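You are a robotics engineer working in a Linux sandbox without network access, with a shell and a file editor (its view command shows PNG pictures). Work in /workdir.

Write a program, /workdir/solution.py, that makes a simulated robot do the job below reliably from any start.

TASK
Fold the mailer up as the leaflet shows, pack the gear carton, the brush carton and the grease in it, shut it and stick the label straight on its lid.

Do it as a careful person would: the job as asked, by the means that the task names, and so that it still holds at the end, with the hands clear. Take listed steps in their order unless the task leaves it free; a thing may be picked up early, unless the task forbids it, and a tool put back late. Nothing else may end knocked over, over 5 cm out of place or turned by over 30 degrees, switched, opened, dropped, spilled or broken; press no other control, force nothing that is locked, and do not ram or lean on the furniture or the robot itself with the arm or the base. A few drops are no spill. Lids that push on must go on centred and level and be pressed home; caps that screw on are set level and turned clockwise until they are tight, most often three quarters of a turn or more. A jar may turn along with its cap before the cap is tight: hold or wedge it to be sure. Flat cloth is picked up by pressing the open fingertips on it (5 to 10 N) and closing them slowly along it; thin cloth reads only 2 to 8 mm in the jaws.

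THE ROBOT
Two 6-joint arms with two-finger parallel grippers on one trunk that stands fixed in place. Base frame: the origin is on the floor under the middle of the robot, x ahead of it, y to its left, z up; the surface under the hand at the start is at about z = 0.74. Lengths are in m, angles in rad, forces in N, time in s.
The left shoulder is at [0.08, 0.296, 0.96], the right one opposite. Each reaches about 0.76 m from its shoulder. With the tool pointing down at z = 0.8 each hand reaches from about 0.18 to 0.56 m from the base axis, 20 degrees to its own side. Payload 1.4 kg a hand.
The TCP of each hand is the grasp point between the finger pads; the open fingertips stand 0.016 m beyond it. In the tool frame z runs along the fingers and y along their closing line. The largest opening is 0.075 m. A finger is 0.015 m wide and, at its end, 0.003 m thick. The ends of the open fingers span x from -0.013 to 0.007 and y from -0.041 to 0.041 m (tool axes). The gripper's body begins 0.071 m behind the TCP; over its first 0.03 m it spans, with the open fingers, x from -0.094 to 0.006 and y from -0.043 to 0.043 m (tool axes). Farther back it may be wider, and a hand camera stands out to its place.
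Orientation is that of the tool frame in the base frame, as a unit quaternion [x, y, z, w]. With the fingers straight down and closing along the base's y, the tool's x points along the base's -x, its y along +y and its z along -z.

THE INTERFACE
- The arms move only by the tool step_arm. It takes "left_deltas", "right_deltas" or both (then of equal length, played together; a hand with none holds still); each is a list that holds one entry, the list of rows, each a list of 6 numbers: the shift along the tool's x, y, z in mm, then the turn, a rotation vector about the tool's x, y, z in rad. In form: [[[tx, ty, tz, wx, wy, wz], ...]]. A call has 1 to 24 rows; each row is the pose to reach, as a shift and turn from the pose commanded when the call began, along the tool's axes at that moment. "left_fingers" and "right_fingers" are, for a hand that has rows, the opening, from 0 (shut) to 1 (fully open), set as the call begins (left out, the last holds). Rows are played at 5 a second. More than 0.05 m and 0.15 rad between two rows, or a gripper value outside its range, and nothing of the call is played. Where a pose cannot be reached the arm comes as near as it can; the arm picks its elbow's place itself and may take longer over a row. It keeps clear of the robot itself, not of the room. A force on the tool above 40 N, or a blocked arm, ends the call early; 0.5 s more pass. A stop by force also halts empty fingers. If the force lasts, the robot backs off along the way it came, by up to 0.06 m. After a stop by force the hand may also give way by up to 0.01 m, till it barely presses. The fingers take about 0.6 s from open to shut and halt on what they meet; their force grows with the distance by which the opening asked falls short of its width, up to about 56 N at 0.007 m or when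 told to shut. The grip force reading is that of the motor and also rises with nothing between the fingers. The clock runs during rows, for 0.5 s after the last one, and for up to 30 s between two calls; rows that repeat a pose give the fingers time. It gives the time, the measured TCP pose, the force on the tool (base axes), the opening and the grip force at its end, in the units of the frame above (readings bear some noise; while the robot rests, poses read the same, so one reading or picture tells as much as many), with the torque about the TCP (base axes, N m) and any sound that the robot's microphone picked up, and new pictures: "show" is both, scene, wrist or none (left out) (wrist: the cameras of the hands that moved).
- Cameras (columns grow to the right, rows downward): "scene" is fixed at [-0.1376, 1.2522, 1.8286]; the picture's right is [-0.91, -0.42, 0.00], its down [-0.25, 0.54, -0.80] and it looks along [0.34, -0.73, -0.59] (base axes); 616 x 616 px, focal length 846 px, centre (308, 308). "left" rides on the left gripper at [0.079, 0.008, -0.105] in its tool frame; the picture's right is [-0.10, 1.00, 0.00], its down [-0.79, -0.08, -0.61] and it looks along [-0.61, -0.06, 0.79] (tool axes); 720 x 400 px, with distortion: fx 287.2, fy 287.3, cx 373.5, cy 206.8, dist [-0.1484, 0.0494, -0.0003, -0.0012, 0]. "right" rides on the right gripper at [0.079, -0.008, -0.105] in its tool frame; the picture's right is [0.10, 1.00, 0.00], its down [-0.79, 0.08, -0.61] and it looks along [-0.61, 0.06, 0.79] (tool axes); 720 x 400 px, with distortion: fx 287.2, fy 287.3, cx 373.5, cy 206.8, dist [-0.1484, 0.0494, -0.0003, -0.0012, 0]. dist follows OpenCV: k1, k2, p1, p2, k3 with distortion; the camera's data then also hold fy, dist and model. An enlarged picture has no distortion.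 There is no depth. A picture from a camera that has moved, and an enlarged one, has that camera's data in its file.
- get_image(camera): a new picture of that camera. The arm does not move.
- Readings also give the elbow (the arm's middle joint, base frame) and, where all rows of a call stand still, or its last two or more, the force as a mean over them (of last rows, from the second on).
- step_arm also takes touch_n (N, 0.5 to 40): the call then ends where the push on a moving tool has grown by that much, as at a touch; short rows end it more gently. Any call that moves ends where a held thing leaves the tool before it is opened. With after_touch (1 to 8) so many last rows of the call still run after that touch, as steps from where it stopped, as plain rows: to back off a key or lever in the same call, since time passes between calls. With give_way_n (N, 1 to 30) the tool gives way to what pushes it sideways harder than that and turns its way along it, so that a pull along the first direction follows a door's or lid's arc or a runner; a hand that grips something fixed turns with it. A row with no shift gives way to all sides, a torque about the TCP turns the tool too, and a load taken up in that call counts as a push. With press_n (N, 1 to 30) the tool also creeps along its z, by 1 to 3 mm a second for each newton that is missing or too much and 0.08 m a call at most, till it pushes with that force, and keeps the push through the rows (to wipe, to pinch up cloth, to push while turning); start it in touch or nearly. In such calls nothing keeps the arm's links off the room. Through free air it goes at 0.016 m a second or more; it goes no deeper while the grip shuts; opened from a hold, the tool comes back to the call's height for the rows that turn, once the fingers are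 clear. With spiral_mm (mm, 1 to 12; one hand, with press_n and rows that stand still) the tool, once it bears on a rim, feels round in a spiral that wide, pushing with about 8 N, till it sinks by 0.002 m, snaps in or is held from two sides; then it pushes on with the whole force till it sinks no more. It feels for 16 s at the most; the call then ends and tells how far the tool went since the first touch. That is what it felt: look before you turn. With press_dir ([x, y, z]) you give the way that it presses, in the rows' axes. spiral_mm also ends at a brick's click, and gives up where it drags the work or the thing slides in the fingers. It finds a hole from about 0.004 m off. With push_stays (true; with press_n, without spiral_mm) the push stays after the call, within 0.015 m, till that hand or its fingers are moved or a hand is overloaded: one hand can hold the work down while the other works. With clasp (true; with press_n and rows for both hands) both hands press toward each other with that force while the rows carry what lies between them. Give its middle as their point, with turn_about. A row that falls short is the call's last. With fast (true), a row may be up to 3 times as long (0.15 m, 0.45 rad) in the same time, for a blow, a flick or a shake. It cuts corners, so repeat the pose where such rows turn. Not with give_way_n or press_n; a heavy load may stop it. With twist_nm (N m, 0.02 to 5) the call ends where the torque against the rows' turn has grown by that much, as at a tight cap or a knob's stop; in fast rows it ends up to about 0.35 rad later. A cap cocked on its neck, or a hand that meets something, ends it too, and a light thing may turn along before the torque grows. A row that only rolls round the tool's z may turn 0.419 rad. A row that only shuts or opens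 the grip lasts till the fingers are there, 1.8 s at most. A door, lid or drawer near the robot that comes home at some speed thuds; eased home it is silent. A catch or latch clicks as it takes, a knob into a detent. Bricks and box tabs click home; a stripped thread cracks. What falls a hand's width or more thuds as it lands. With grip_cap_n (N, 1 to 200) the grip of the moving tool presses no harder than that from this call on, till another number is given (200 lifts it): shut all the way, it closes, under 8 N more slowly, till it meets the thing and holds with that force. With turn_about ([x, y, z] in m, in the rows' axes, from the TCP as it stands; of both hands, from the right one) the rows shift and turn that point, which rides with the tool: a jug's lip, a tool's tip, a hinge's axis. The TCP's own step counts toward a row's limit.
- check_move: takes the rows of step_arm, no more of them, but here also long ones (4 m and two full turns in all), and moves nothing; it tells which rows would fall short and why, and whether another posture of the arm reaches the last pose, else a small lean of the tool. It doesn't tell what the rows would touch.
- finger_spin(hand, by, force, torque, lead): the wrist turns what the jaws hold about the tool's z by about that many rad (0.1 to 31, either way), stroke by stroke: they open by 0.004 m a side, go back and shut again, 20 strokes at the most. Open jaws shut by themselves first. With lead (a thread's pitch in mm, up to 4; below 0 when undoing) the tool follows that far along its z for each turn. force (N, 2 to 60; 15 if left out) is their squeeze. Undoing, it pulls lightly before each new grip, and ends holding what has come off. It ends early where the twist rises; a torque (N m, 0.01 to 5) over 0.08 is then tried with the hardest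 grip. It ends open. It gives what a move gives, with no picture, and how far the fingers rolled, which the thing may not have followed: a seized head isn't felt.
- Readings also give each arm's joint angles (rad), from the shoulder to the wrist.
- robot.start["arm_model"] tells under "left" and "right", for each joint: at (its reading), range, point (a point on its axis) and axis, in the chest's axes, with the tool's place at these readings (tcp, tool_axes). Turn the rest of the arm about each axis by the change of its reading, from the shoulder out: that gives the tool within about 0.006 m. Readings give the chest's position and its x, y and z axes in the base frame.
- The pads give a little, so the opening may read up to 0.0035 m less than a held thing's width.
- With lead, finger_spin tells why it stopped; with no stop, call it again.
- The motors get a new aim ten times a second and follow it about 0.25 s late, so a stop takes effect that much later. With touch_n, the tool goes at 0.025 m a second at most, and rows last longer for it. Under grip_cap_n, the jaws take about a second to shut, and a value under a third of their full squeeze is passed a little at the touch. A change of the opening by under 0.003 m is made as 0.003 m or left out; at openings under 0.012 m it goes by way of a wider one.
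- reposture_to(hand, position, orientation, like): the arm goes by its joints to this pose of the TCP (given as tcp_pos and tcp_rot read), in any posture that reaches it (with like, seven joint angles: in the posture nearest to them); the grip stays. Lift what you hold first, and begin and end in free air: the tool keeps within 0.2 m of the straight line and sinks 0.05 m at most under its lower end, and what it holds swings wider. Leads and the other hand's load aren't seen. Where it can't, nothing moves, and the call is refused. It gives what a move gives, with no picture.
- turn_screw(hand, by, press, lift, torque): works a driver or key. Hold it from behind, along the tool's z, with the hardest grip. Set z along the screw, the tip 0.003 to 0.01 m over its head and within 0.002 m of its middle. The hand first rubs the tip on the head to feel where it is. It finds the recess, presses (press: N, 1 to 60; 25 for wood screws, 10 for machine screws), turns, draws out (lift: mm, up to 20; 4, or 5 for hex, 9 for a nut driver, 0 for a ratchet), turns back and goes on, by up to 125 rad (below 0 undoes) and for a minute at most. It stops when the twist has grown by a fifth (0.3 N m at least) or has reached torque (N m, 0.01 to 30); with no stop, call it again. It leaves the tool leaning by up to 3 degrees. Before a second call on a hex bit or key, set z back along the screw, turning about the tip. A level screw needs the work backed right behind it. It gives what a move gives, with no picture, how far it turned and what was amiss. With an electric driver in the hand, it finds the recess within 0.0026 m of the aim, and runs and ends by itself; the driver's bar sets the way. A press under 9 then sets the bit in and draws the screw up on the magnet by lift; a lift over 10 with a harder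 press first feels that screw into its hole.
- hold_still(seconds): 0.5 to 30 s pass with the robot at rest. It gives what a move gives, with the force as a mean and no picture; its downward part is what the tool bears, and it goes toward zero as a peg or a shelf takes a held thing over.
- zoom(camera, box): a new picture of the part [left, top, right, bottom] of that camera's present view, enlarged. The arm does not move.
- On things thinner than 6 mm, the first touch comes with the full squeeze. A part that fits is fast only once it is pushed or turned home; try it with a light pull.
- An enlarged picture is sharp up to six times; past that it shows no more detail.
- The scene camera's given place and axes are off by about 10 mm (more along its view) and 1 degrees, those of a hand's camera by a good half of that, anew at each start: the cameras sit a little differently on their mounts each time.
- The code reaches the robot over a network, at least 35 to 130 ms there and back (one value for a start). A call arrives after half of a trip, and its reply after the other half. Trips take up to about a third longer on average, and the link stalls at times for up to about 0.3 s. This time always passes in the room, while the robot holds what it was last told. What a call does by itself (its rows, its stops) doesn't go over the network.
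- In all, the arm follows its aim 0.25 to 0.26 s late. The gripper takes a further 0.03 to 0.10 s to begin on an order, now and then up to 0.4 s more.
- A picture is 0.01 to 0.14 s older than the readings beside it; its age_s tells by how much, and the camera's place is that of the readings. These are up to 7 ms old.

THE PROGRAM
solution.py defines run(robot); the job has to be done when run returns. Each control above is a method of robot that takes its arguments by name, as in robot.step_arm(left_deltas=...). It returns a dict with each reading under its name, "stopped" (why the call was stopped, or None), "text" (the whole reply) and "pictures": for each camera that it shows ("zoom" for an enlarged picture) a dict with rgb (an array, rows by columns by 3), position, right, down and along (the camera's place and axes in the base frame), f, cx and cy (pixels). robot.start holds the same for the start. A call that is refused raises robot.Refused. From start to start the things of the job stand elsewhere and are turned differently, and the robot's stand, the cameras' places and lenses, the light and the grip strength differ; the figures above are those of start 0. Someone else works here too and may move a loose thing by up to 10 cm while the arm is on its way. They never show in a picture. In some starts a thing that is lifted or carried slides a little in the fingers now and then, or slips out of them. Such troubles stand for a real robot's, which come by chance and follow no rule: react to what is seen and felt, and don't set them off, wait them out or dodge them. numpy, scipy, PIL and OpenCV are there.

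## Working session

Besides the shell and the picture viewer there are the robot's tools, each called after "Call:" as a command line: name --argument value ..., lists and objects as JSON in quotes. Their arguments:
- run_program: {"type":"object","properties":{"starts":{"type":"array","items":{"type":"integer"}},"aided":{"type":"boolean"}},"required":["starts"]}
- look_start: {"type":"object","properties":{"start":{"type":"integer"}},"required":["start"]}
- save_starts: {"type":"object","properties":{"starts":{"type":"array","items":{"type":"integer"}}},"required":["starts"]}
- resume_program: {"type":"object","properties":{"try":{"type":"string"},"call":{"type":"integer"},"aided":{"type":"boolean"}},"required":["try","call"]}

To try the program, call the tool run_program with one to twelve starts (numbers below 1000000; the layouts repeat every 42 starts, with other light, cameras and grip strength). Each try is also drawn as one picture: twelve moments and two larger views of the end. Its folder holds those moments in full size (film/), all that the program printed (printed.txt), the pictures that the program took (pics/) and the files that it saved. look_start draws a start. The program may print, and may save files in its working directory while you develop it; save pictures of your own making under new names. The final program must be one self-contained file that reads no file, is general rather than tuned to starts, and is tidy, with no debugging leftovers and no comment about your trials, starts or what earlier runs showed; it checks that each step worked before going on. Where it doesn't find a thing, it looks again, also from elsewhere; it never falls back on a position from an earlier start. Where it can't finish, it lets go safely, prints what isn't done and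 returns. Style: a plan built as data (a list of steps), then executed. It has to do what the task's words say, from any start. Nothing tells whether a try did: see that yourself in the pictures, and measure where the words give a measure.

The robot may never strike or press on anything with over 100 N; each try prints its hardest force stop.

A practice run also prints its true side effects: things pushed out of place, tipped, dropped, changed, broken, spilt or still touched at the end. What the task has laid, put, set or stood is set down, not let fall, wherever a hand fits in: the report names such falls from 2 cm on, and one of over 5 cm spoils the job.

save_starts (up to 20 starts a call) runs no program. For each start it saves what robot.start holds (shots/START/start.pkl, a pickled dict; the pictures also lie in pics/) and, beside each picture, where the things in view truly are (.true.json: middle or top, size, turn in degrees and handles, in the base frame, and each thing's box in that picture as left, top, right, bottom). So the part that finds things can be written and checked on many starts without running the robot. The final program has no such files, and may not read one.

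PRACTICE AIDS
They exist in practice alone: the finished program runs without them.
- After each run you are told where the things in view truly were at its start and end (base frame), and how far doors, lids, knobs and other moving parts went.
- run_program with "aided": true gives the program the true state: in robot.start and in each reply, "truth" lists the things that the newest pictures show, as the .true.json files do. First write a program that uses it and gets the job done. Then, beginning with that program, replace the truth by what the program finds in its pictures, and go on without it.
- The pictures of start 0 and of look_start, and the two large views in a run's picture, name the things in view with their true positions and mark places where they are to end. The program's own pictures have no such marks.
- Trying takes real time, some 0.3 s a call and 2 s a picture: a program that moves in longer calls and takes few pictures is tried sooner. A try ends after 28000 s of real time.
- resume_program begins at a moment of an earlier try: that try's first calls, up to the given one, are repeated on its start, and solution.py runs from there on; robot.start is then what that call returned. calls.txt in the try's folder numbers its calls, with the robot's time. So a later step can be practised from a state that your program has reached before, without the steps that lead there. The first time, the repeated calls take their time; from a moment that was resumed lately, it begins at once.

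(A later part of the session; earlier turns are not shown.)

Call:
run_program --starts '[120,109,121,123,124,101,116,87,88,93,96,92]' --aided true

```text
start 120: the program ran to its end; ended at 1622 s after 774 calls; force stops 0; side effects: none; picture: runs/091_start120/film.png
truly, at the start (base frame, m): mailer middle [0.317, 0.068, 0.741], turned -84.0 degrees; gear carton middle [0.556, 0.365, 0.75], turned -164.0 degrees; mailer inside top [0.321, 0.068, 0.743], turned -84.0 degrees; brush carton middle [0.388, 0.465, 0.749], turned -4.0 degrees; grease middle [0.429, 0.295, 0.75], turned 25.0 degrees; label middle [0.457, -0.144, 0.815], turned -113.0 degrees; mailer front wall middle [0.232, 0.058, 0.741], turned to 0.0 degrees (shut 90.0, open 0.0); mailer right front ear middle [0.245, -0.056, 0.741], turned to -0.0 degrees (shut 90.0, open 0.0); mailer right outer wall middle [0.33, -0.054, 0.741], turned to -0.0 degrees (shut 90.0, open 0.0); mailer right wall top middle [0.333, -0.086, 0.741], turned to 0.0 degrees (shut 90.0, open 0.0); mailer right inner wall middle [0.337, -0.118, 0.741], turned to 0.0 degrees (shut 90.0, open 0.0); mailer back wall middle [0.402, 0.077, 0.741], turned to -0.0 degrees (shut 90.0, open 0.0); mailer right back ear middle [0.413, -0.038, 0.741], turned to 0.0 degrees (shut 90.0, open 0.0); mailer left front ear middle [0.221, 0.173, 0.741], turned to -0.0 degrees (shut 90.0, open 0.0); mailer left outer wall middle [0.304, 0.189, 0.741], turned to -0.0 degrees (shut 90.0, open 0.0); mailer left wall top middle [0.3, 0.221, 0.741], turned to 0.0 degrees (shut 90.0, open 0.0)
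truly, at the end (base frame, m): mailer middle [0.408, 0.039, 0.741], turned -46.0 degrees; label middle [0.422, 0.02, 0.799], turned -47.0 degrees
truly, parts that move: mailer front wall turns from 90 (shut) to 0 (open) degrees: 0 at the start, 0 to 140.8 on the way, 89.4 at the end; mailer right front ear turns from 90 (shut) to 0 (open) degrees: -0 at the start, -12.5 to 161.2 on the way, 89.5 at the end; mailer right outer wall turns from 90 (shut) to 0 (open) degrees: -0 at the start, -0.1 to 90.4 on the way, 89.6 at the end; mailer right wall top turns from 90 (shut) to 0 (open) degrees: 0 at the start, -0.3 to 98.9 on the way, 81 at the end; mailer right inner wall turns from 90 (shut) to 0 (open) degrees: 0 at the start, 0 to 110.1 on the way, 98.2 at the end; mailer back wall turns from 90 (shut) to 0 (open) degrees: -0 at the start, -0.2 to 149.2 on the way, 91.1 at the end; mailer right back ear turns from 90 (shut) to 0 (open) degrees: 0 at the start, -15.5 to 155.2 on the way, 89.5 at the end; mailer left front ear turns from 90 (shut) to 0 (open) degrees: -0 at the start, -12.5 to 162 on the way, 89.5 at the end
Setback at 'roll and lock the right wall': the right hand fell short of its path

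start 109: the program ran to its end; ended at 1521 s after 715 calls; force stops 0; side effects: none; picture: runs/091_start109/film.png
truly, at the start (base frame, m): mailer middle [0.378, 0.029, 0.741], turned -98.0 degrees; gear carton middle [0.332, 0.429, 0.75], turned 99.0 degrees; mailer inside top [0.382, 0.029, 0.743], turned -98.0 degrees; brush carton middle [0.478, 0.304, 0.749], turned 145.0 degrees; grease middle [0.57, 0.262, 0.75], turned 3.0 degrees; label middle [0.486, -0.282, 0.815], turned -114.0 degrees; label feeder middle [0.525, -0.3, 0.777], turned -114.0 degrees; mailer right inner wall middle [0.351, -0.156, 0.741], turned to 0.0 degrees (shut 90.0, open 0.0); mailer right wall top middle [0.356, -0.124, 0.741], turned to 0.0 degrees (shut 90.0, open 0.0); mailer right outer wall middle [0.361, -0.092, 0.741], turned to -0.0 degrees (shut 90.0, open 0.0); mailer right front ear middle [0.279, -0.072, 0.741], turned to -0.0 degrees (shut 90.0, open 0.0); mailer right back ear middle [0.445, -0.097, 0.741], turned to 0.0 degrees (shut 90.0, open 0.0); mailer left inner wall middle [0.405, 0.214, 0.741], turned to 0.0 degrees (shut 90.0, open 0.0); mailer right lid wing middle [0.532, -0.098, 0.741], turned to 0.0 degrees (shut 90.0, open 0.0)
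truly, at the end (base frame, m): mailer middle [0.393, -0.075, 0.741], turned -59.0 degrees; gear carton middle [0.413, -0.117, 0.753], turned 32.0 degrees; label middle [0.395, -0.097, 0.799], turned -59.0 degrees; label feeder middle [0.525, -0.3, 0.777], turned -114.0 degrees
truly, parts that move: mailer right inner wall turns from 90 (shut) to 0 (open) degrees: 0 at the start, 0 to 107 on the way, 98.4 at the end; mailer right wall top turns from 90 (shut) to 0 (open) degrees: 0 at the start, -0.3 to 98.6 on the way, 80.9 at the end; mailer right outer wall turns from 90 (shut) to 0 (open) degrees: -0 at the start, -0 to 90.4 on the way, 89.6 at the end; mailer right front ear turns from 90 (shut) to 0 (open) degrees: -0 at the start, -18.2 to 162.9 on the way, 89.5 at the end; mailer right back ear turns from 90 (shut) to 0 (open) degrees: 0 at the start, -30.4 to 152.1 on the way, 89.5 at the end; mailer left inner wall turns from 90 (shut) to 0 (open) degrees: 0 at the start, 0 to 105.5 on the way, 98.6 at the end; mailer right lid wing turns from 90 (shut) to 0 (open) degrees: 0 at the start, 0 to 158 on the way, 90.3 at the end; mailer front wall turns from 90 (shut) to 0 (open) degrees: 0 at the start, 0 to 143 on the way, 89.4 at the end
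Setback at 'tuck the flap in': the right hand slid off

start 121: the program ran to its end; ended at 1596 s after 687 calls; force stops 0; side effects: sp box lid is still touched; sp box flap is still touched; picture: runs/091_start121/film.png
truly, at the start (base frame, m): mailer middle [0.38, 0.027, 0.741], turned -100.0 degrees; gear carton middle [0.433, 0.368, 0.75], turned 130.0 degrees; mailer inside top [0.384, 0.027, 0.743], turned -100.0 degrees; brush carton middle [0.524, 0.219, 0.749], turned 28.0 degrees; grease middle [0.533, 0.317, 0.75], turned 169.0 degrees; label middle [0.534, -0.266, 0.815], turned -99.0 degrees; mailer left front ear middle [0.318, 0.155, 0.741], turned to -0.0 degrees (shut 90.0, open 0.0); mailer left inner wall middle [0.414, 0.211, 0.741], turned to 0.0 degrees (shut 90.0, open 0.0); mailer left wall top middle [0.408, 0.18, 0.741], turned to 0.0 degrees (shut 90.0, open 0.0); mailer left outer wall middle [0.402, 0.148, 0.741], turned to -0.0 degrees (shut 90.0, open 0.0); mailer right inner wall middle [0.347, -0.156, 0.741], turned to 0.0 degrees (shut 90.0, open 0.0); mailer front wall middle [0.296, 0.043, 0.741], turned to 0.0 degrees (shut 90.0, open 0.0); mailer right wall top middle [0.353, -0.125, 0.741], turned to 0.0 degrees (shut 90.0, open 0.0); label feeder middle [0.576, -0.273, 0.777], turned -99.0 degrees; mailer left back ear middle [0.484, 0.125, 0.741], turned to 0.0 degrees (shut 90.0, open 0.0); mailer right outer wall middle [0.358, -0.093, 0.741], turned to -0.0 degrees (shut 90.0, open 0.0)
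truly, at the end (base frame, m): mailer middle [0.318, -0.602, 0.823], turned 125.0 degrees; gear carton middle [0.293, -0.564, 0.841], turned -145.0 degrees; brush carton middle [0.324, -0.604, 0.833], turned -147.0 degrees; label middle [0.534, -0.266, 0.815], turned -99.0 degrees; mailer tuck flap middle [0.29, -0.646, 0.972], turned to 121.1 degrees (shut 90.0, open 0.0); mailer right lid wing middle [0.242, -0.574, 0.942], turned to 90.3 degrees (shut 90.0, open 0.0); mailer lid middle [0.272, -0.652, 0.929], turned to 1.4 degrees (shut 90.0, open 0.0); mailer right wall top middle [0.266, -0.539, 0.892], turned to 80.6 degrees (shut 90.0, open 0.0); mailer left lid wing middle [0.336, -0.707, 0.921], turned to 89.1 degrees (shut 90.0, open 0.0); mailer back wall middle [0.271, -0.639, 0.846], turned to 89.5 degrees (shut 90.0, open 0.0); mailer right inner wall middle [0.268, -0.537, 0.864], turned to 98.6 degrees (shut 90.0, open 0.0); mailer right outer wall middle [0.264, -0.531, 0.864], turned to 89.6 degrees (shut 90.0, open 0.0); mailer front wall middle [0.364, -0.575, 0.856], turned to 89.9 degrees (shut 90.0, open 0.0); mailer left wall top middle [0.369, -0.685, 0.869], turned to 80.4 degrees (shut 90.0, open 0.0); mailer left inner wall middle [0.367, -0.677, 0.842], turned to 98.8 degrees (shut 90.0, open 0.0); mailer left outer wall middle [0.371, -0.683, 0.84], turned to 89.6 degrees (shut 90.0, open 0.0)
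truly, parts that move: mailer left front ear turns from 90 (shut) to 0 (open) degrees: -0 at the start, -8.1 to 161.6 on the way, 89.5 at the end; mailer left inner wall turns from 90 (shut) to 0 (open) degrees: 0 at the start, 0 to 107.1 on the way, 98.8 at the end; mailer left wall top turns from 90 (shut) to 0 (open) degrees: 0 at the start, 0 to 99 on the way, 80.4 at the end; mailer left outer wall turns from 90 (shut) to 0 (open) degrees: -0 at the start, -0 to 90.5 on the way, 89.6 at the end; mailer right inner wall turns from 90 (shut) to 0 (open) degrees: 0 at the start, 0 to 109.7 on the way, 98.6 at the end; mailer front wall turns from 90 (shut) to 0 (open) degrees: 0 at the start, 0 to 138.7 on the way, 89.9 at the end; mailer right wall top turns from 90 (shut) to 0 (open) degrees: 0 at the start, -0.3 to 99.4 on the way, 80.6 at the end; mailer left back ear turns from 90 (shut) to 0 (open) degrees: 0 at the start, -31.9 to 157.7 on the way, 89.5 at the end
Setback at 'tuck the flap in': the right hand slid off
Setback at 'tuck the flap in': the right hand slid off
Setback at 'tuck the flap in': the mailer can't be made out
Setback at 'tuck the flap in': the mailer can't be made out
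Stopped because the mailer can't be made out. Not done: tuck the flap in, press the lid home, stick the label on.

start 123: the program ran to its end; ended at 443 s after 192 calls; force stops 0; side effects: none; picture: runs/091_start123/film.png
truly, at the start (base frame, m): mailer middle [0.455, 0.159, 0.741], turned -170.0 degrees; gear carton middle [0.356, 0.39, 0.75], turned -25.0 degrees; mailer inside top [0.455, 0.155, 0.743], turned -170.0 degrees; brush carton middle [0.525, 0.337, 0.749], turned 178.0 degrees; grease middle [0.515, 0.469, 0.75], turned 130.0 degrees; label middle [0.505, -0.237, 0.815], turned -109.0 degrees; mailer right back ear middle [0.356, 0.056, 0.741], turned to 0.0 degrees (shut 90.0, open 0.0); mailer right lid wing middle [0.383, -0.027, 0.741], turned to 0.0 degrees (shut 90.0, open 0.0); mailer right inner wall middle [0.271, 0.126, 0.741], turned to -0.0 degrees (shut 90.0, open 0.0); mailer right wall top middle [0.302, 0.132, 0.741], turned to -0.0 degrees (shut 90.0, open 0.0); mailer right outer wall middle [0.334, 0.137, 0.741], turned to -0.0 degrees (shut 90.0, open 0.0); mailer back wall middle [0.47, 0.074, 0.741], turned to -0.0 degrees (shut 90.0, open 0.0); mailer lid middle [0.484, -0.008, 0.741], turned to -0.0 degrees (shut 90.0, open 0.0); mailer right front ear middle [0.327, 0.222, 0.741], turned to -0.0 degrees (shut 90.0, open 0.0); mailer tuck flap middle [0.498, -0.087, 0.741], turned to -0.0 degrees (shut 90.0, open 0.0); mailer front wall middle [0.44, 0.243, 0.741], turned to 0.0 degrees (shut 90.0, open 0.0)
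truly, at the end (base frame, m): mailer middle [0.476, 0.058, 0.742], turned -124.0 degrees; gear carton middle [0.356, 0.39, 0.75], turned -25.0 degrees; mailer inside top [0.479, 0.055, 0.743], turned -124.0 degrees; brush carton middle [0.525, 0.337, 0.749], turned 178.0 degrees; grease middle [0.515, 0.469, 0.75], turned 130.0 degrees; label middle [0.505, -0.237, 0.815], turned -109.0 degrees
truly, parts that move: mailer right back ear turns from 90 (shut) to 0 (open) degrees: 0 at the start, 0 to 0.5 on the way, 0.5 at the end; mailer right lid wing turns from 90 (shut) to 0 (open) degrees: 0 at the start, 0 to 0.5 on the way, 0.4 at the end; mailer right inner wall turns from 90 (shut) to 0 (open) degrees: -0 at the start, -0 to -0 on the way, -0 at the end; mailer right wall top turns from 90 (shut) to 0 (open) degrees: -0 at the start, -0 to -0 on the way, -0 at the end; mailer right outer wall turns from 90 (shut) to 0 (open) degrees: -0 at the start, -0 to 0.4 on the way, 0.4 at the end; mailer back wall turns from 90 (shut) to 0 (open) degrees: -0 at the start, -0 to 0.3 on the way, 0 at the end; mailer lid turns from 90 (shut) to 0 (open) degrees: -0 at the start, -0 to 0.3 on the way, 0 at the end; mailer right front ear turns from 90 (shut) to 0 (open) degrees: -0 at the start, -0 to 0.1 on the way, 0.1 at the end
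Setback at 'lift the front wall': the right hand fell short of its path
Setback at 'lift the front wall': the right hand fell short of its path
Setback at 'lift the front wall': the right hand fell short of its path
Setback at 'lift the front wall': the right hand fell short of its path
Stopped because the right hand fell short of its path. Not done: lift the front wall, lift the back wall, raise the fron

start 124: the program ran to its end; ended at 1659 s after 759 calls; force stops 0; side effects: none; picture: runs/091_start124/film.png
truly, at the start (base frame, m): mailer middle [0.372, 0.047, 0.741], turned -110.0 degrees; gear carton middle [0.498, 0.477, 0.75], turned -87.0 degrees; mailer inside top [0.376, 0.045, 0.743], turned -110.0 degrees; brush carton middle [0.462, 0.308, 0.749], turned -145.0 degrees; grease middle [0.542, 0.299, 0.75], turned -33.0 degrees; label middle [0.39, -0.275, 0.815], turned -104.0 degrees; mailer right front ear middle [0.254, -0.034, 0.741], turned to -0.0 degrees (shut 90.0, open 0.0); mailer right outer wall middle [0.331, -0.069, 0.741], turned to -0.0 degrees (shut 90.0, open 0.0); mailer right wall top middle [0.32, -0.099, 0.741], turned to 0.0 degrees (shut 90.0, open 0.0); mailer right inner wall middle [0.31, -0.129, 0.741], turned to 0.0 degrees (shut 90.0, open 0.0); mailer front wall middle [0.292, 0.075, 0.741], turned to 0.0 degrees (shut 90.0, open 0.0); mailer right back ear middle [0.413, -0.09, 0.741], turned to 0.0 degrees (shut 90.0, open 0.0); mailer back wall middle [0.453, 0.018, 0.741], turned to -0.0 degrees (shut 90.0, open 0.0); mailer right lid wing middle [0.498, -0.108, 0.741], turned to 0.0 degrees (shut 90.0, open 0.0); mailer left front ear middle [0.331, 0.183, 0.741], turned to -0.0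 degrees (shut 90.0, open 0.0); mailer left outer wall middle [0.413, 0.162, 0.741], turned to -0.0 degrees (shut 90.0, open 0.0)
truly, at the end (base frame, m): mailer middle [0.431, 0.006, 0.741], turned -43.0 degrees; label middle [0.448, -0.01, 0.799], turned -42.0 degrees; label feeder middle [0.432, -0.285, 0.777], turned -104.0 degrees
truly, parts that move: mailer right front ear turns from 90 (shut) to 0 (open) degrees: -0 at the start, -12.8 to 162.5 on the way, 89.5 at the end; mailer right outer wall turns from 90 (shut) to 0 (open) degrees: -0 at the start, -0 to 90.4 on the way, 89.6 at the end; mailer right wall top turns from 90 (shut) to 0 (open) degrees: 0 at the start, 0 to 99.2 on the way, 80.5 at the end; mailer right inner wall turns from 90 (shut) to 0 (open) degrees: 0 at the start, 0 to 109.3 on the way, 98.7 at the end; mailer front wall turns from 90 (shut) to 0 (open) degrees: 0 at the start, 0 to 141 on the way, 89.4 at the end; mailer right back ear turns from 90 (shut) to 0 (open) degrees: 0 at the start, -30.6 to 153.8 on the way, 89.5 at the end; mailer back wall turns from 90 (shut) to 0 (open) degrees: -0 at the start, -0 to 149.4 on the way, 91 at the end; mailer right lid wing turns from 90 (shut) to 0 (open) degrees: 0 at the start, 0 to 162 on the way, 93.4 at the end
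Setback at 'tuck the flap in': the right hand slid off

start 101: the program ran to its end; ended at 1527 s after 706 calls; force stops 0; side effects: none; picture: runs/091_start101/film.png
truly, at the start (base frame, m): mailer middle [0.442, 0.028, 0.741], turned -74.0 degrees; gear carton middle [0.509, 0.412, 0.75], turned 71.0 degrees; mailer inside top [0.446, 0.029, 0.743], turned -74.0 degrees; brush carton middle [0.349, 0.335, 0.749], turned 49.0 degrees; grease middle [0.524, 0.264, 0.75], turned -25.0 degrees; label middle [0.458, -0.265, 0.815], turned -78.0 degrees; mailer left inner wall middle [0.391, 0.208, 0.741], turned to 0.0 degrees (shut 90.0, open 0.0); mailer left wall top middle [0.399, 0.177, 0.741], turned to 0.0 degrees (shut 90.0, open 0.0); mailer left front ear middle [0.329, 0.116, 0.741], turned to -0.0 degrees (shut 90.0, open 0.0); mailer left outer wall middle [0.408, 0.146, 0.741], turned to -0.0 degrees (shut 90.0, open 0.0); label feeder middle [0.501, -0.256, 0.777], turned -78.0 degrees; mailer left back ear middle [0.491, 0.162, 0.741], turned to 0.0 degrees (shut 90.0, open 0.0); mailer front wall middle [0.36, 0.005, 0.741], turned to 0.0 degrees (shut 90.0, open 0.0); mailer right front ear middle [0.392, -0.105, 0.741], turned to -0.0 degrees (shut 90.0, open 0.0); mailer left lid wing middle [0.577, 0.174, 0.741], turned to 0.0 degrees (shut 90.0, open 0.0); mailer right inner wall middle [0.493, -0.151, 0.741], turned to 0.0 degrees (shut 90.0, open 0.0)
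truly, at the end (base frame, m): mailer middle [0.411, -0.028, 0.741], turned -42.0 degrees; grease middle [0.368, 0.002, 0.753], turned -46.0 degrees; label middle [0.458, -0.265, 0.815], turned -78.0 degrees
truly, parts that move: mailer left inner wall turns from 90 (shut) to 0 (open) degrees: 0 at the start, 0 to 110.4 on the way, 98.5 at the end; mailer left wall top turns from 90 (shut) to 0 (open) degrees: 0 at the start, 0 to 98.9 on the way, 80.7 at the end; mailer left front ear turns from 90 (shut) to 0 (open) degrees: -0 at the start, -16.5 to 162.3 on the way, 89.5 at the end; mailer left outer wall turns from 90 (shut) to 0 (open) degrees: -0 at the start, -0 to 90.5 on the way, 89.6 at the end; mailer left back ear turns from 90 (shut) to 0 (open) degrees: 0 at the start, -31.8 to 157.5 on the way, 89.5 at the end; mailer front wall turns from 90 (shut) to 0 (open) degrees: 0 at the start, 0 to 142.3 on the way, 89.7 at the end; mailer right front ear turns from 90 (shut) to 0 (open) degrees: -0 at the start, -16.5 to 161.7 on the way, 89.5 at the end; mailer left lid wing turns from 90 (shut) to 0 (open) degrees: 0 at the start, 0 to 161.4 on the way, 93 at the end
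Setback at 'tuck the flap in': the card doesn't stay as it should
Setback at 'tuck the flap in': the right hand can't reach [ 0.39 -0.06  0.91]
Setback at 'tuck the flap in': the right hand can't reach [ 0.39 -0.06  0.91]
Setback at 'tuck the flap in': the right hand can't reach [ 0.39 -0.06  0.91]
Stopped because the right hand can't reach [ 0.39 -0.06  0.91]. Not done: tuck the flap in, press the lid home, stick th

start 116: the program ran to its end; ended at 1586 s after 729 calls; force stops 0; side effects: none; picture: runs/091_start116/film.png
truly, at the start (base frame, m): mailer middle [0.297, -0.017, 0.741], turned -108.0 degrees; gear carton middle [0.521, 0.202, 0.75], turned -24.0 degrees; mailer inside top [0.301, -0.019, 0.743], turned -108.0 degrees; brush carton middle [0.219, 0.205, 0.749], turned -11.0 degrees; grease middle [0.485, 0.126, 0.75], turned -119.0 degrees; label middle [0.379, -0.375, 0.815], turned -88.0 degrees; mailer left inner wall middle [0.355, 0.16, 0.741], turned to 0.0 degrees (shut 90.0, open 0.0); mailer left wall top middle [0.345, 0.13, 0.741], turned to 0.0 degrees (shut 90.0, open 0.0); mailer right back ear middle [0.342, -0.153, 0.741], turned to 0.0 degrees (shut 90.0, open 0.0); mailer left outer wall middle [0.335, 0.099, 0.741], turned to -0.0 degrees (shut 90.0, open 0.0); mailer right outer wall middle [0.259, -0.134, 0.741], turned to -0.0 degrees (shut 90.0, open 0.0); mailer right wall top middle [0.25, -0.165, 0.741], turned to 0.0 degrees (shut 90.0, open 0.0); mailer back wall middle [0.379, -0.044, 0.741], turned to -0.0 degrees (shut 90.0, open 0.0); mailer left back ear middle [0.413, 0.066, 0.741], turned to 0.0 degrees (shut 90.0, open 0.0); mailer left front ear middle [0.252, 0.118, 0.741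], turned to -0.0 degrees (shut 90.0, open 0.0); mailer right inner wall middle [0.24, -0.195, 0.741], turned to 0.0 degrees (shut 90.0, open 0.0)
truly, at the end (base frame, m): mailer middle [0.416, -0.092, 0.741], turned -61.0 degrees; label middle [0.422, -0.112, 0.799], turned -61.0 degrees; label feeder middle [0.422, -0.373, 0.777], turned -88.0 degrees
truly, parts that move: mailer left inner wall turns from 90 (shut) to 0 (open) degrees: 0 at the start, 0 to 98.7 on the way, 97.4 at the end; mailer left wall top turns from 90 (shut) to 0 (open) degrees: 0 at the start, 0 to 98.8 on the way, 81.9 at the end; mailer right back ear turns from 90 (shut) to 0 (open) degrees: 0 at the start, -29.6 to 152.9 on the way, 89.5 at the end; mailer left outer wall turns from 90 (shut) to 0 (open) degrees: -0 at the start, -0 to 90.5 on the way, 89.6 at the end; mailer right outer wall turns from 90 (shut) to 0 (open) degrees: -0 at the start, -0.1 to 90.4 on the way, 89.6 at the end; mailer right wall top turns from 90 (shut) to 0 (open) degrees: 0 at the start, -0.3 to 99.5 on the way, 80.6 at the end; mailer back wall turns from 90 (shut) to 0 (open) degrees: -0 at the start, -0.1 to 149.1 on the way, 91.2 at the end; mailer left back ear turns from 90 (shut) to 0 (open) degrees: 0 at the start, -29.6 to 157.5 on the way, 89.5 at the end
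Setback at 'tuck the flap in': the right hand slid off

start 87: the program ran to its end; ended at 1499 s after 698 calls; force stops 0; side effects: sp box lid is still touched; sp box flap is still touched; picture: runs/091_start87/film.png
truly, at the start (base frame, m): mailer middle [0.406, -0.04, 0.741], turned 87.0 degrees; gear carton middle [0.536, 0.182, 0.75], turned -96.0 degrees; mailer inside top [0.402, -0.04, 0.743], turned 87.0 degrees; brush carton middle [0.283, 0.215, 0.749], turned -91.0 degrees; grease middle [0.363, 0.317, 0.75], turned -102.0 degrees; label middle [0.446, -0.388, 0.815], turned -53.0 degrees; mailer left back ear middle [0.315, -0.15, 0.741], turned to 0.0 degrees (shut 90.0, open 0.0); mailer left lid wing middle [0.23, -0.133, 0.741], turned to 0.0 degrees (shut 90.0, open 0.0); mailer right inner wall middle [0.417, 0.146, 0.741], turned to 0.0 degrees (shut 90.0, open 0.0); mailer back wall middle [0.321, -0.035, 0.741], turned to -0.0 degrees (shut 90.0, open 0.0); mailer left outer wall middle [0.399, -0.162, 0.741], turned to -0.0 degrees (shut 90.0, open 0.0); mailer right wall top middle [0.415, 0.115, 0.741], turned to 0.0 degrees (shut 90.0, open 0.0); mailer left wall top middle [0.397, -0.195, 0.741], turned to 0.0 degrees (shut 90.0, open 0.0); mailer lid middle [0.237, -0.03, 0.741], turned to -0.0 degrees (shut 90.0, open 0.0); mailer right back ear middle [0.329, 0.08, 0.741], turned to 0.0 degrees (shut 90.0, open 0.0); mailer right outer wall middle [0.413, 0.082, 0.741], turned to -0.0 degrees (shut 90.0, open 0.0)
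truly, at the end (base frame, m): mailer middle [0.242, -0.557, 0.799], turned 113.0 degrees; gear carton middle [0.202, -0.534, 0.798], turned 11.0 degrees; mailer inside top [0.238, -0.558, 0.797], turned 113.0 degrees; brush carton middle [0.221, -0.582, 0.783], turned 11.0 degrees; grease middle [0.234, -0.624, 0.77], turned 27.0 degrees; label middle [0.446, -0.388, 0.815], turned -53.0 degrees; mailer tuck flap middle [0.173, -0.612, 0.902], turned to 119.0 degrees (shut 90.0, open 0.0); mailer right lid wing middle [0.148, -0.528, 0.881], turned to 94.4 degrees (shut 90.0, open 0.0); mailer lid middle [0.159, -0.607, 0.856], turned to 26.2 degrees (shut 90.0, open 0.0); mailer right wall top middle [0.176, -0.5, 0.862], turned to 82.0 degrees (shut 90.0, open 0.0); mailer right inner wall middle [0.193, -0.492, 0.841], turned to 97.3 degrees (shut 90.0, open 0.0); mailer right outer wall middle [0.191, -0.485, 0.842], turned to 89.6 degrees (shut 90.0, open 0.0); mailer right front ear middle [0.217, -0.483, 0.86], turned to 89.5 degrees (shut 90.0, open 0.0); mailer front wall middle [0.269, -0.56, 0.856], turned to 89.6 degrees (shut 90.0, open 0.0); mailer left lid wing middle [0.21, -0.674, 0.843], turned to 87.7 degrees (shut 90.0, open 0.0); mailer back wall middle [0.184, -0.578, 0.784], turned to 89.7 degrees (shut 90.0, open 0.0)
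truly, parts that move: mailer left back ear turns from 90 (shut) to 0 (open) degrees: 0 at the start, -30.5 to 157.2 on the way, 89.5 at the end; mailer left lid wing turns from 90 (shut) to 0 (open) degrees: 0 at the start, 0 to 156.2 on the way, 87.7 at the end; mailer right inner wall turns from 90 (shut) to 0 (open) degrees: 0 at the start, 0 to 100 on the way, 97.3 at the end; mailer back wall turns from 90 (shut) to 0 (open) degrees: -0 at the start, -0.1 to 149.3 on the way, 89.7 at the end; mailer left outer wall turns from 90 (shut) to 0 (open) degrees: -0 at the start, -0 to 90.4 on the way, 89.6 at the end; mailer right wall top turns from 90 (shut) to 0 (open) degrees: 0 at the start, -0.3 to 98.5 on the way, 82 at the end; mailer left wall top turns from 90 (shut) to 0 (open) degrees: 0 at the start, 0 to 98.6 on the way, 80.8 at the end; mailer lid turns from 90 (shut) to 0 (open) degrees: -0 at the start, -1.1 to 70.7 on the way, 26.2 at the end
Setback at 'tuck the flap in': the right hand slid off
Setback at 'tuck the flap in': the right hand slid off
Setback at 'tuck the flap in': the right hand slid off
Setback at 'tuck the flap in': the right hand slid off
Stopped because the right hand slid off. Not done: tuck the flap in, press the lid home, stick the label on.

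start 88: the program ran to its end; ended at 1498 s after 696 calls; force stops 0; side effects: none; picture: runs/091_start88/film.png
truly, at the start (base frame, m): mailer middle [0.416, 0.016, 0.741], turned -72.0 degrees; gear carton middle [0.557, 0.276, 0.75], turned 141.0 degrees; mailer inside top [0.42, 0.017, 0.743], turned -72.0 degrees; brush carton middle [0.581, 0.367, 0.749], turned -48.0 degrees; grease middle [0.452, 0.273, 0.75], turned 166.0 degrees; label middle [0.575, -0.308, 0.815], turned -72.0 degrees; mailer right front ear middle [0.372, -0.12, 0.741], turned to -0.0 degrees (shut 90.0, open 0.0); mailer right inner wall middle [0.475, -0.162, 0.741], turned to 0.0 degrees (shut 90.0, open 0.0); label feeder middle [0.616, -0.294, 0.777], turned -72.0 degrees; mailer right wall top middle [0.465, -0.132, 0.741], turned to 0.0 degrees (shut 90.0, open 0.0); mailer right outer wall middle [0.455, -0.101, 0.741], turned to -0.0 degrees (shut 90.0, open 0.0); mailer left inner wall middle [0.358, 0.193, 0.741], turned to 0.0 degrees (shut 90.0, open 0.0)
truly, at the end (base frame, m): mailer middle [0.404, -0.096, 0.741], turned -61.0 degrees; label middle [0.414, -0.115, 0.799], turned -62.0 degrees
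truly, parts that move: mailer right front ear turns from 90 (shut) to 0 (open) degrees: -0 at the start, -0.4 to 164.5 on the way, 89.5 at the end; mailer right inner wall turns from 90 (shut) to 0 (open) degrees: 0 at the start, 0 to 99.3 on the way, 97.9 at the end; mailer right wall top turns from 90 (shut) to 0 (open) degrees: 0 at the start, -0.3 to 99.4 on the way, 81.3 at the end; mailer right outer wall turns from 90 (shut) to 0 (open) degrees: -0 at the start, -0.2 to 90.5 on the way, 89.6 at the end; mailer left inner wall turns from 90 (shut) to 0 (open) degrees: 0 at the start, 0 to 110.5 on the way, 98.7 at the end; mailer front wall turns from 90 (shut) to 0 (open) degrees: 0 at the start, 0 to 134.4 on the way, 89.4 at the end; mailer left front ear turns from 90 (shut) to 0 (open) degrees: -0 at the start, -0.3 to 161.9 on the way, 89.5 at the end; mailer left outer wall turns from 90 (shut) to 0 (open) degrees: -0 at the start, -0 to 90.5 on the way, 89.6 at the end

start 93: the program ran to its end; ended at 2925 s after 1493 calls; force stops 0; side effects: none; picture: runs/091_start93/film.png
truly, at the start (base frame, m): mailer middle [0.49, 0.01, 0.741], turned 11.0 degrees; gear carton middle [0.45, 0.402, 0.75], turned -156.0 degrees; mailer inside top [0.49, 0.014, 0.743], turned 11.0 degrees; brush carton middle [0.66, 0.169, 0.749], turned 99.0 degrees; grease middle [0.64, 0.275, 0.75], turned -152.0 degrees; label middle [0.589, -0.29, 0.815], turned -121.0 degrees; mailer left lid wing middle [0.356, 0.157, 0.741], turned to 0.0 degrees (shut 90.0, open 0.0); mailer lid middle [0.458, 0.176, 0.741], turned to -0.0 degrees (shut 90.0, open 0.0); mailer left back ear middle [0.361, 0.07, 0.741], turned to 0.0 degrees (shut 90.0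, open 0.0); mailer tuck flap middle [0.442, 0.255, 0.741], turned to -0.0 degrees (shut 90.0, open 0.0); mailer left inner wall middle [0.307, -0.026, 0.741], turned to -0.0 degrees (shut 90.0, open 0.0); mailer left wall top middle [0.338, -0.02, 0.741], turned to -0.0 degrees (shut 90.0, open 0.0); mailer back wall middle [0.474, 0.094, 0.741], turned to -0.0 degrees (shut 90.0, open 0.0); mailer left outer wall middle [0.37, -0.014, 0.741], turned to -0.0 degrees (shut 90.0, open 0.0); mailer left front ear middle [0.394, -0.095, 0.741], turned to -0.0 degrees (shut 90.0, open 0.0); mailer right lid wing middle [0.559, 0.197, 0.741], turned to 0.0 degrees (shut 90.0, open 0.0)
truly, at the end (base frame, m): mailer middle [0.392, -0.141, 0.741], turned -67.0 degrees; gear carton middle [0.41, -0.189, 0.753], turned -155.0 degrees; mailer inside top [0.396, -0.14, 0.743], turned -67.0 degrees; brush carton middle [0.387, -0.14, 0.752], turned 24.0 degrees; grease middle [0.368, -0.086, 0.753], turned 124.0 degrees; label middle [0.413, -0.155, 0.83], turned -67.0 degrees; mailer tuck flap middle [0.336, -0.165, 0.862], turned to 32.1 degrees (shut 90.0, open 0.0); mailer left lid wing middle [0.357, -0.067, 0.813], turned to 88.8 degrees (shut 90.0, open 0.0); mailer left wall top middle [0.356, -0.058, 0.8], turned to 82.8 degrees (shut 90.0, open 0.0); mailer lid middle [0.401, -0.137, 0.83], turned to 54.6 degrees (shut 90.0, open 0.0); mailer left inner wall middle [0.358, -0.062, 0.772], turned to 96.5 degrees (shut 90.0, open 0.0); mailer front wall middle [0.34, -0.163, 0.77], turned to 90.7 degrees (shut 90.0, open 0.0); mailer left outer wall middle [0.355, -0.055, 0.771], turned to 89.6 degrees (shut 90.0, open 0.0); mailer right lid wing middle [0.422, -0.218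, 0.813], turned to 90.1 degrees (shut 90.0, open 0.0); mailer back wall middle [0.443, -0.119, 0.771], turned to 91.2 degrees (shut 90.0, open 0.0); mailer right wall top middle [0.428, -0.224, 0.8], turned to 81.8 degrees (shut 90.0, open 0.0)
truly, parts that move: mailer left lid wing turns from 90 (shut) to 0 (open) degrees: 0 at the start, 0 to 157.3 on the way, 88.8 at the end; mailer lid turns from 90 (shut) to 0 (open) degrees: -0 at the start, -0 to 87.8 on the way, 54.6 at the end; mailer left back ear turns from 90 (shut) to 0 (open) degrees: 0 at the start, -28.8 to 157.9 on the way, 89.5 at the end; mailer tuck flap turns from 90 (shut) to 0 (open) degrees: -0 at the start, -2.4 to 68 on the way, 32.1 at the end; mailer left inner wall turns from 90 (shut) to 0 (open) degrees: -0 at the start, -0 to 104.7 on the way, 96.5 at the end; mailer left wall top turns from 90 (shut) to 0 (open) degrees: -0 at the start, -0 to 98.8 on the way, 82.8 at the end; mailer back wall turns from 90 (shut) to 0 (open) degrees: -0 at the start, -0.1 to 148.8 on the way, 91.2 at the end; mailer left outer wall turns from 90 (shut) to 0 (open) degrees: -0 at the start, -0 to 90.5 on the way, 89.6 at the end
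Setback at 'press the lid home': the card doesn't stay as it should
Setback at 'press the lid home': the card doesn't stay as it should
Setback at 'stick the label on': the card doesn't stay as it should
Setback at 'stick the label on': the card doesn't stay as it should
Setback at 'stick the label on': the card doesn't stay as it should
Setback at 'stick the label on': the card doesn't stay as it should

start 96: the program ran to its end; ended at 1457 s after 636 calls; force stops 0; side effects: none; picture: runs/091_start96/film.png
truly, at the start (base frame, m): mailer middle [0.395, 0.023, 0.741], turned -72.0 degrees; gear carton middle [0.568, 0.323, 0.75], turned 46.0 degrees; mailer inside top [0.399, 0.024, 0.743], turned -72.0 degrees; brush carton middle [0.341, 0.334, 0.749], turned 81.0 degrees; grease middle [0.418, 0.252, 0.75], turned -78.0 degrees; label middle [0.464, -0.299, 0.815], turned -105.0 degrees; label feeder middle [0.505, -0.31, 0.777], turned -105.0 degrees; mailer right inner wall middle [0.451, -0.155, 0.741], turned to 0.0 degrees (shut 90.0, open 0.0); mailer right front ear middle [0.349, -0.112, 0.741], turned to -0.0 degrees (shut 90.0, open 0.0); mailer right wall top middle [0.442, -0.125, 0.741], turned to 0.0 degrees (shut 90.0, open 0.0); mailer left inner wall middle [0.338, 0.201, 0.741], turned to 0.0 degrees (shut 90.0, open 0.0); mailer right outer wall middle [0.432, -0.094, 0.741], turned to -0.0 degrees (shut 90.0, open 0.0); mailer left wall top middle [0.348, 0.17, 0.741], turned to 0.0 degrees (shut 90.0, open 0.0)
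truly, at the end (base frame, m): mailer middle [0.401, -0.062, 0.741], turned -45.0 degrees; gear carton middle [0.428, -0.096, 0.753], turned 45.0 degrees; mailer inside top [0.403, -0.059, 0.743], turned -45.0 degrees; brush carton middle [0.396, -0.065, 0.752], turned 45.0 degrees; grease middle [0.421, 0.282, 0.76], turned -28.0 degrees; label middle [0.464, -0.299, 0.815], turned -105.0 degrees; label feeder middle [0.505, -0.31, 0.777], turned -105.0 degrees
truly, parts that move: mailer right inner wall turns from 90 (shut) to 0 (open) degrees: 0 at the start, -0.4 to 110.4 on the way, 98.7 at the end; mailer right front ear turns from 90 (shut) to 0 (open) degrees: -0 at the start, -15.8 to 163.9 on the way, 89.5 at the end; mailer right wall top turns from 90 (shut) to 0 (open) degrees: 0 at the start, -0.3 to 98.5 on the way, 80.5 at the end; mailer left inner wall turns from 90 (shut) to 0 (open) degrees: 0 at the start, 0 to 110.5 on the way, 99 at the end; mailer right outer wall turns from 90 (shut) to 0 (open) degrees: -0 at the start, -0.2 to 90.4 on the way, 89.6 at the end; mailer left wall top turns from 90 (shut) to 0 (open) degrees: 0 at the start, 0 to 98.4 on the way, 80.2 at the end; mailer front wall turns from 90 (shut) to 0 (open) degrees: 0 at the start, 0 to 142.1 on the way, 89.1 at the end; mailer back wall turns from 90 (shut) to 0 (open) degrees: -0 at the start, -0.1 to 149.1 on the way, 89.6 at the end
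Setback at 'pack the three items': the left hand has no proper grip
Setback at 'pack the three items': the grease is nowhere to be seen
Setback at 'pack the three items': the grease is nowhere to be seen
Setback at 'pack the three items': the grease is nowhere to be seen
Stopped because the grease is nowhere to be seen. Not done: pack the three items, turn in the lid's right wing, turn in

start 92: the program ran to its end; ended at 1548 s after 710 calls; force stops 0; side effects: none; picture: runs/091_start92/film.png
truly, at the start (base frame, m): mailer middle [0.343, 0.009, 0.741], turned -129.0 degrees; gear carton middle [0.368, 0.25, 0.75], turned 89.0 degrees; mailer inside top [0.346, 0.007, 0.743], turned -129.0 degrees; brush carton middle [0.494, 0.326, 0.749], turned 68.0 degrees; grease middle [0.581, 0.165, 0.75], turned -65.0 degrees; label middle [0.426, -0.34, 0.815], turned -115.0 degrees; mailer right back ear middle [0.336, -0.133, 0.741], turned to 0.0 degrees (shut 90.0, open 0.0); mailer right outer wall middle [0.266, -0.086, 0.741], turned to -0.0 degrees (shut 90.0, open 0.0); mailer right wall top middle [0.245, -0.111, 0.741], turned to 0.0 degrees (shut 90.0, open 0.0); mailer back wall middle [0.409, -0.045, 0.741], turned to -0.0 degrees (shut 90.0, open 0.0); mailer right inner wall middle [0.225, -0.135, 0.741], turned to 0.0 degrees (shut 90.0, open 0.0); mailer right lid wing middle [0.41, -0.179, 0.741], turned to 0.0 degrees (shut 90.0, open 0.0); mailer right front ear middle [0.205, -0.027, 0.741], turned to -0.0 degrees (shut 90.0, open 0.0); mailer lid middle [0.474, -0.098, 0.741], turned to -0.0 degrees (shut 90.0, open 0.0); mailer front wall middle [0.277, 0.063, 0.741], turned to 0.0 degrees (shut 90.0, open 0.0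); mailer left front ear middle [0.351, 0.151, 0.741], turned to -0.0 degrees (shut 90.0, open 0.0)
truly, at the end (base frame, m): mailer middle [0.408, -0.088, 0.741], turned -61.0 degrees; label middle [0.414, -0.111, 0.799], turned -62.0 degrees; label feeder middle [0.464, -0.358, 0.777], turned -115.0 degrees
truly, parts that move: mailer right back ear turns from 90 (shut) to 0 (open) degrees: 0 at the start, -31.2 to 154.3 on the way, 89.5 at the end; mailer right outer wall turns from 90 (shut) to 0 (open) degrees: -0 at the start, -0.1 to 90.4 on the way, 89.6 at the end; mailer right wall top turns from 90 (shut) to 0 (open) degrees: 0 at the start, -0.3 to 98.6 on the way, 81.9 at the end; mailer back wall turns from 90 (shut) to 0 (open) degrees: -0 at the start, -0.1 to 149.5 on the way, 91 at the end; mailer right inner wall turns from 90 (shut) to 0 (open) degrees: 0 at the start, 0 to 100.2 on the way, 97.4 at the end; mailer right lid wing turns from 90 (shut) to 0 (open) degrees: 0 at the start, 0 to 157.1 on the way, 89 at the end; mailer right front ear turns from 90 (shut) to 0 (open) degrees: -0 at the start, -9.3 to 163 on the way, 89.5 at the end; mailer lid turns from 90 (shut) to 0 (open) degrees: -0 at the start, -1.9 to 91.5 on the way, 91.4 at the end
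```

```bash
cd /workdir; for s in 109 121; do echo "=== $s"; awk '/^## lower the lid/,/^## press the lid/' runs/091_start$s/log.txt | grep -v '^     \. .* L ' | cut -c1-150 | head -62; done
```

```text
=== 109
## lower the lid | call 582 t 1268 pics 152 cpu 148 real 1845
  take R+1 WallPinch 582
     . 583 R [38 46 186] m[-1 -0 1] F[0 -1 1] w2.2 tuck=30 box[-0.2 0.0 0.2]
     . 584 R [38 46 186] m[-1 -0 1] F[0 -1 1] w30.0  box[-0.2 0.0 0.2]
     . 585 R [128 6 217] m[-1 -0 -0] F[-0 -0 0] w30.0  box[-0.4 0.0 0.3]
   measure [587, 588] [321 -9 7] moved[-0.6 0.3 0.1] 0.5s sc 125 ag 0.80 err[-0.3 0.4 -0.1] 
  carry to [397 -69 29] 592
   measure [598, 599, 600] [394 -71 29] moved[0.3 -3.3 0.2] 0.2s sc 145 ag 0.74 err[-0.4 0.6 0.4] 
  do lower_lid_moves  L-1 - try 0 603
   measure [605, 606] [395 -70 29] moved[-0.7 1.7 -0.2] 0.2s sc 188 ag 0.83 err[-0.7 2.4 -0.3] 
   measure [612, 613] [394 -70 30] moved[-0.2 -0.8 0.3] 0.2s sc 242 ag 0.88 err[-1.1 1.1 0.2] lid=38(39)
## tuck the flap in | call 613 t 1329 pics 161 cpu 151 real 1918
  take R+1 Backstop 613
   measure [615, 616] [394 -70 30] moved[0.3 -0.2 -0.0] 0.1s sc 200 ag 0.89 err[-1.0 0.9 0.3] 
  do curl_tuck_moves  R+1 Backstop try 0 618
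     . 621 R [-14 -89 136] m[-0 2 2] F[-0 0 1] w0.0  box[0.5 -1.4 0.1]
     . 622 R [-13 -79 95] m[-1 7 1] F[-0 2 -1] w0.0 tuck=64 lid=43 box[0.5 -1.4 0.2]
     . 623 R [-13 -52 73] m[-1 1 0] F[-0 3 -1] w0.0 tuck=107 lid=40 box[0.9 -2.0 0.9]
     . 624 R [-12 -16 75] m[-2 -2 0] F[-0 2 -1] w0.0 tuck=135 lid=30 box[0.8 -2.3 0.9]
     . 626 R [-12 -86 160] m[-2 1 -0] F[-1 0 -0] w0.0 tuck=74 lid=38 box[0.6 -2.5 0.7]
   measure [628, 629, 630] [392 -72 31] moved[0.3 -2.7 1.0] 0.8s sc 161 ag 0.78 err[-0.4 -0.1 0.2] lid=37(38) tuck=75(74)
  do tuck_in_moves  R+1 Backstop try 0 630
     . 632 R [8 -23 150] m[0 2 -0] F[-0 1 -1] w53.6  box[0.4 0.1 -0.2]
     . 633 R [10 -34 106] m[-2 -2 -1] F[-1 1 -2] w54.0 tuck=89 lid=50 box[0.4 -0.4 0.3]
     . 634 R [9 -17 93] m[-1 -0 -0] F[-0 2 -2] w54.0 tuck=117 lid=52 box[0.7 -1.3 1.1]
     . 635 R [10 -19 82] m[-2 -1 -1] F[-1 1 -3] w53.3 lid=58 box[0.7 -1.3 1.1]
     . 636 R [10 -20 78] m[-2 -3 -4] F[-1 1 -5] w50.7 lid=65 box[0.7 -1.3 1.1]
     . 637 R [10 -24 73] m[-2 -3 -1] F[-0 0 -4] w57.0 tuck=106 lid=71 box[0.7 -1.3 1.1]
     . 638 R [13 -21 70] m[-4 -12 1] F[-0 -1 -3] w70.3 tuck=103 box[0.7 -1.3 1.1]
!!!! Setback at 'tuck the flap in': the right hand slid off
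  let go 638
   measure [645, 646] [390 -73 32] moved[0.1 -2.0 1.2] 0.5s sc 222 ag 0.88 err[-0.8 -0.5 -0.3] lid=71(71) tuck=106(103)
## press the lid home | call 646 t 1390 pics 168 cpu 155 real 1980
=== 121
## lower the lid | call 569 t 1339 pics 144 cpu 219 real 2121
  take R+1 WallPinch 569
     . 570 R [37 54 188] m[-1 -2 -2] F[-1 2 -1] w2.2  box[-0.6 -0.4 -0.3] tilt 2
     . 571 R [37 55 189] m[-1 -3 -3] F[-1 1 -1] w30.2 tuck=37 box[-0.6 -0.4 -0.3]
     . 572 R [126 16 220] m[0 -3 -4] F[0 0 -1] w30.2  box[-0.3 -0.4 -0.2]
   measure [574, 575] [361 -76 3] moved[-0.4 -1.1 -0.2] 0.3s sc 171 ag 0.73 err[-0.1 -0.7 0.1] 
  carry to [402 -115 26] 579
   measure [585, 586, 587] [399 -116 26] moved[-0.7 -3.7 -0.3] 0.9s sc 135 ag 0.71 err[-0.2 0.2 -0.2] 
  do lower_lid_moves  L-1 - try 0 590
   measure [592, 593] [399 -116 26] moved[-0.2 0.8 0.2] 0.1s sc 182 ag 0.85 err[-0.7 0.8 0.3] 
   measure [599, 600] [400 -114 30] moved[-1.4 1.1 4.4] 0.3s sc 205 ag 0.82 err[-0.4 0.3 -0.2] lid=6(7)
  do lower_lid_moves  L-1 - try 1 600
   measure [602, 603] [401 -113 30] moved[-0.2 1.2 0.0] 0.2s sc 176 ag 0.83 err[-0.7 1.3 -0.1] 
   measure [610, 611] [400 -113 30] moved[-0.7 -0.1 0.1] 0.2s sc 249 ag 0.88 err[-1.4 1.3 0.2] lid=40(40)
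## tuck the flap in | call 611 t 1424 pics 157 cpu 224 real 2215
  take R+1 Backstop 611
   measure [613, 614] [400 -113 30] moved[0.4 -0.2 -0.1] 0.1s sc 180 ag 0.89 err[-1.0 0.9 0.1] 
  do curl_tuck_moves  R+1 Backstop try 0 616
     . 619 R [-13 -85 138] m[-1 -3 -3] F[-1 0 -2] w0.0  box[0.9 -1.1 -0.1]
     . 620 R [-14 -74 100] m[-0 2 -3] F[-1 3 -4] w0.0 tuck=68 lid=42 box[0.7 -1.5 0.2]
     . 621 R [-13 -45 77] m[-1 -6 -3] F[-1 3 -3] w0.0 tuck=112 lid=38 box[1.0 -1.6 0.7]
     . 622 R [-12 -11 80] m[-2 -6 -4] F[-1 3 -3] w0.0 tuck=140 lid=29 box[1.0 -1.6 0.7]
     . 624 R [-12 -80 163] m[-2 -4 -3] F[-1 0 -2] w0.0 tuck=77 lid=36 ri=99 box[1.0 -1.7 0.8]
   measure [626, 627, 628] [399 -115 31] moved[1.0 -1.6 0.7] 0.4s sc 210 ag 0.84 err[0.1 0.1 -0.1] lid=37(36) tuck=77(77)
  do tuck_in_moves  R+1 Backstop try 0 628
     . 630 R [9 -15 154] m[-1 -3 -3] F[-0 0 -2] w54.3  box[-0.1 -0.1 0.1]
     . 631 R [9 -28 110] m[-1 -6 -4] F[-0 1 -2] w54.3 tuck=95 lid=47 box[-0.2 -0.3 -0.0]
     . 632 R [9 -11 97] m[-1 -5 -3] F[-0 3 -3] w54.6 tuck=121 lid=49 box[0.1 -1.2 0.6]
     . 633 R [11 -12 84] m[-3 -8 -2] F[-0 1 -3] w54.3 tuck=124 lid=53 box[-0.0 -1.4 0.6]
     . 634 R [11 -13 81] m[-2 -10 -6] F[-1 1 -6] w51.0 tuck=127 lid=58 box[0.5 -2.5 0.6]
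!!!! Setback at 'tuck the flap in': the right hand slid off
  let go 634
   measure [641, 642] [398 -115 32] moved[-0.3 -1.6 1.0] 0.6s sc 183 ag 0.85 err[-0.8 0.7 0.5] lid=30(31) tuck=74(74)
  take R+1 Backstop 642
   measure [644, 645] [397 -117 32] moved[1.0 -1.4 -0.0] 0.2s sc 149 ag 0.89 err[0.1 -0.7 0.5] 
  do tuck_in_moves  R+1 Backstop try 0 647
     . 649 R [10 -8 165] m[-1 -3 -3] F[-0 1 -2] w53.5  box[-0.2 0.0 -0.2]
     . 650 R [9 -27 121] m[-1 -5 -3] F[-0 1 -3] w53.8 tuck=88 lid=44 box[-0.2 -0.0 -0.2]
     . 651 R [9 -13 95] m[-1 -4 -2] F[-0 3 -3] w53.8 tuck=121 lid=53 box[0.0 -1.0 0.6]
     . 652 R [10 -15 85] m[-2 -5 -3] F[-1 2 -4] w53.2 lid=56 box[0.0 -1.0 0.6]
     . 653 R [10 -17 80] m[-2 -7 -6] F[-1 2 -7] w50.7 lid=62 box[0.0 -1.0 0.6]
     . 654 R [10 -19 77] m[-2 -7 -5] F[-1 0 -6] w57.1 tuck=113 lid=66 box[0.0 -1.0 0.6]
     . 655 R [12 -19 75] m[-3 -13 -4] F[-0 -1 -6] w70.0 tuck=104 box[0.0 -1.0 0.6]
!!!! Setback at 'tuck the flap in': the right hand slid off
  let go 655
   reach right 0.027 [0.15 0.41 1.70 1.19 0.92 -2.03] near [0.16 0.42 1.74 1.14 0.92 -2.02] ideal [0.14 0.41 1.72 1.18 0.87 -2.09] err [-0.01 0.00 0.0
   measure [663, 664] [397 -117 32] moved[0.0 0.0 0.0] 5.9s UNSOUND err[342.3 -344.2 175.5] lid=55(4) tuck=117(119)
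   measure [667, 668] [397 -117 32] moved[0.0 0.0 0.0] 9.0s UNSOUND err[346.2 -341.3 176.2] lid=55(3) tuck=117(119)
   measure [671, 672] [397 -117 32] moved[0.0 0.0 0.0] 7.6s UNSOUND err[345.7 -342.1 176.2] lid=55(2) tuck=117(120)
!!!! Setback at 'tuck the flap in': the mailer can't be made out
  let go 673
   measure [675, 676] [397 -117 32] moved[0.0 0.0 0.0] 7.2s UNSOUND err[345.6 -342.9 176.1] lid=55(2) tuck=117(120)
   measure [679, 680] [397 -117 32] moved[0.0 0.0 0.0] 7.9s UNSOUND err[346.5 -342.7 176.2] lid=55(2) tuck=117(120)
   measure [683, 684] [397 -117 32] moved[0.0 0.0 0.0] 5.6s UNSOUND err[346.5 -342.7 176.2] lid=55(2) tuck=117(121)
!!!! Setback at 'tuck the flap in': the mailer can't be made out
!!!! Stopped because the mailer can't be made out. Not done: tuck the flap in, press the lid home, stick the label on.
  let go 685
## end call 687 t 1596 pics 184 cpu 273 real 2465
```

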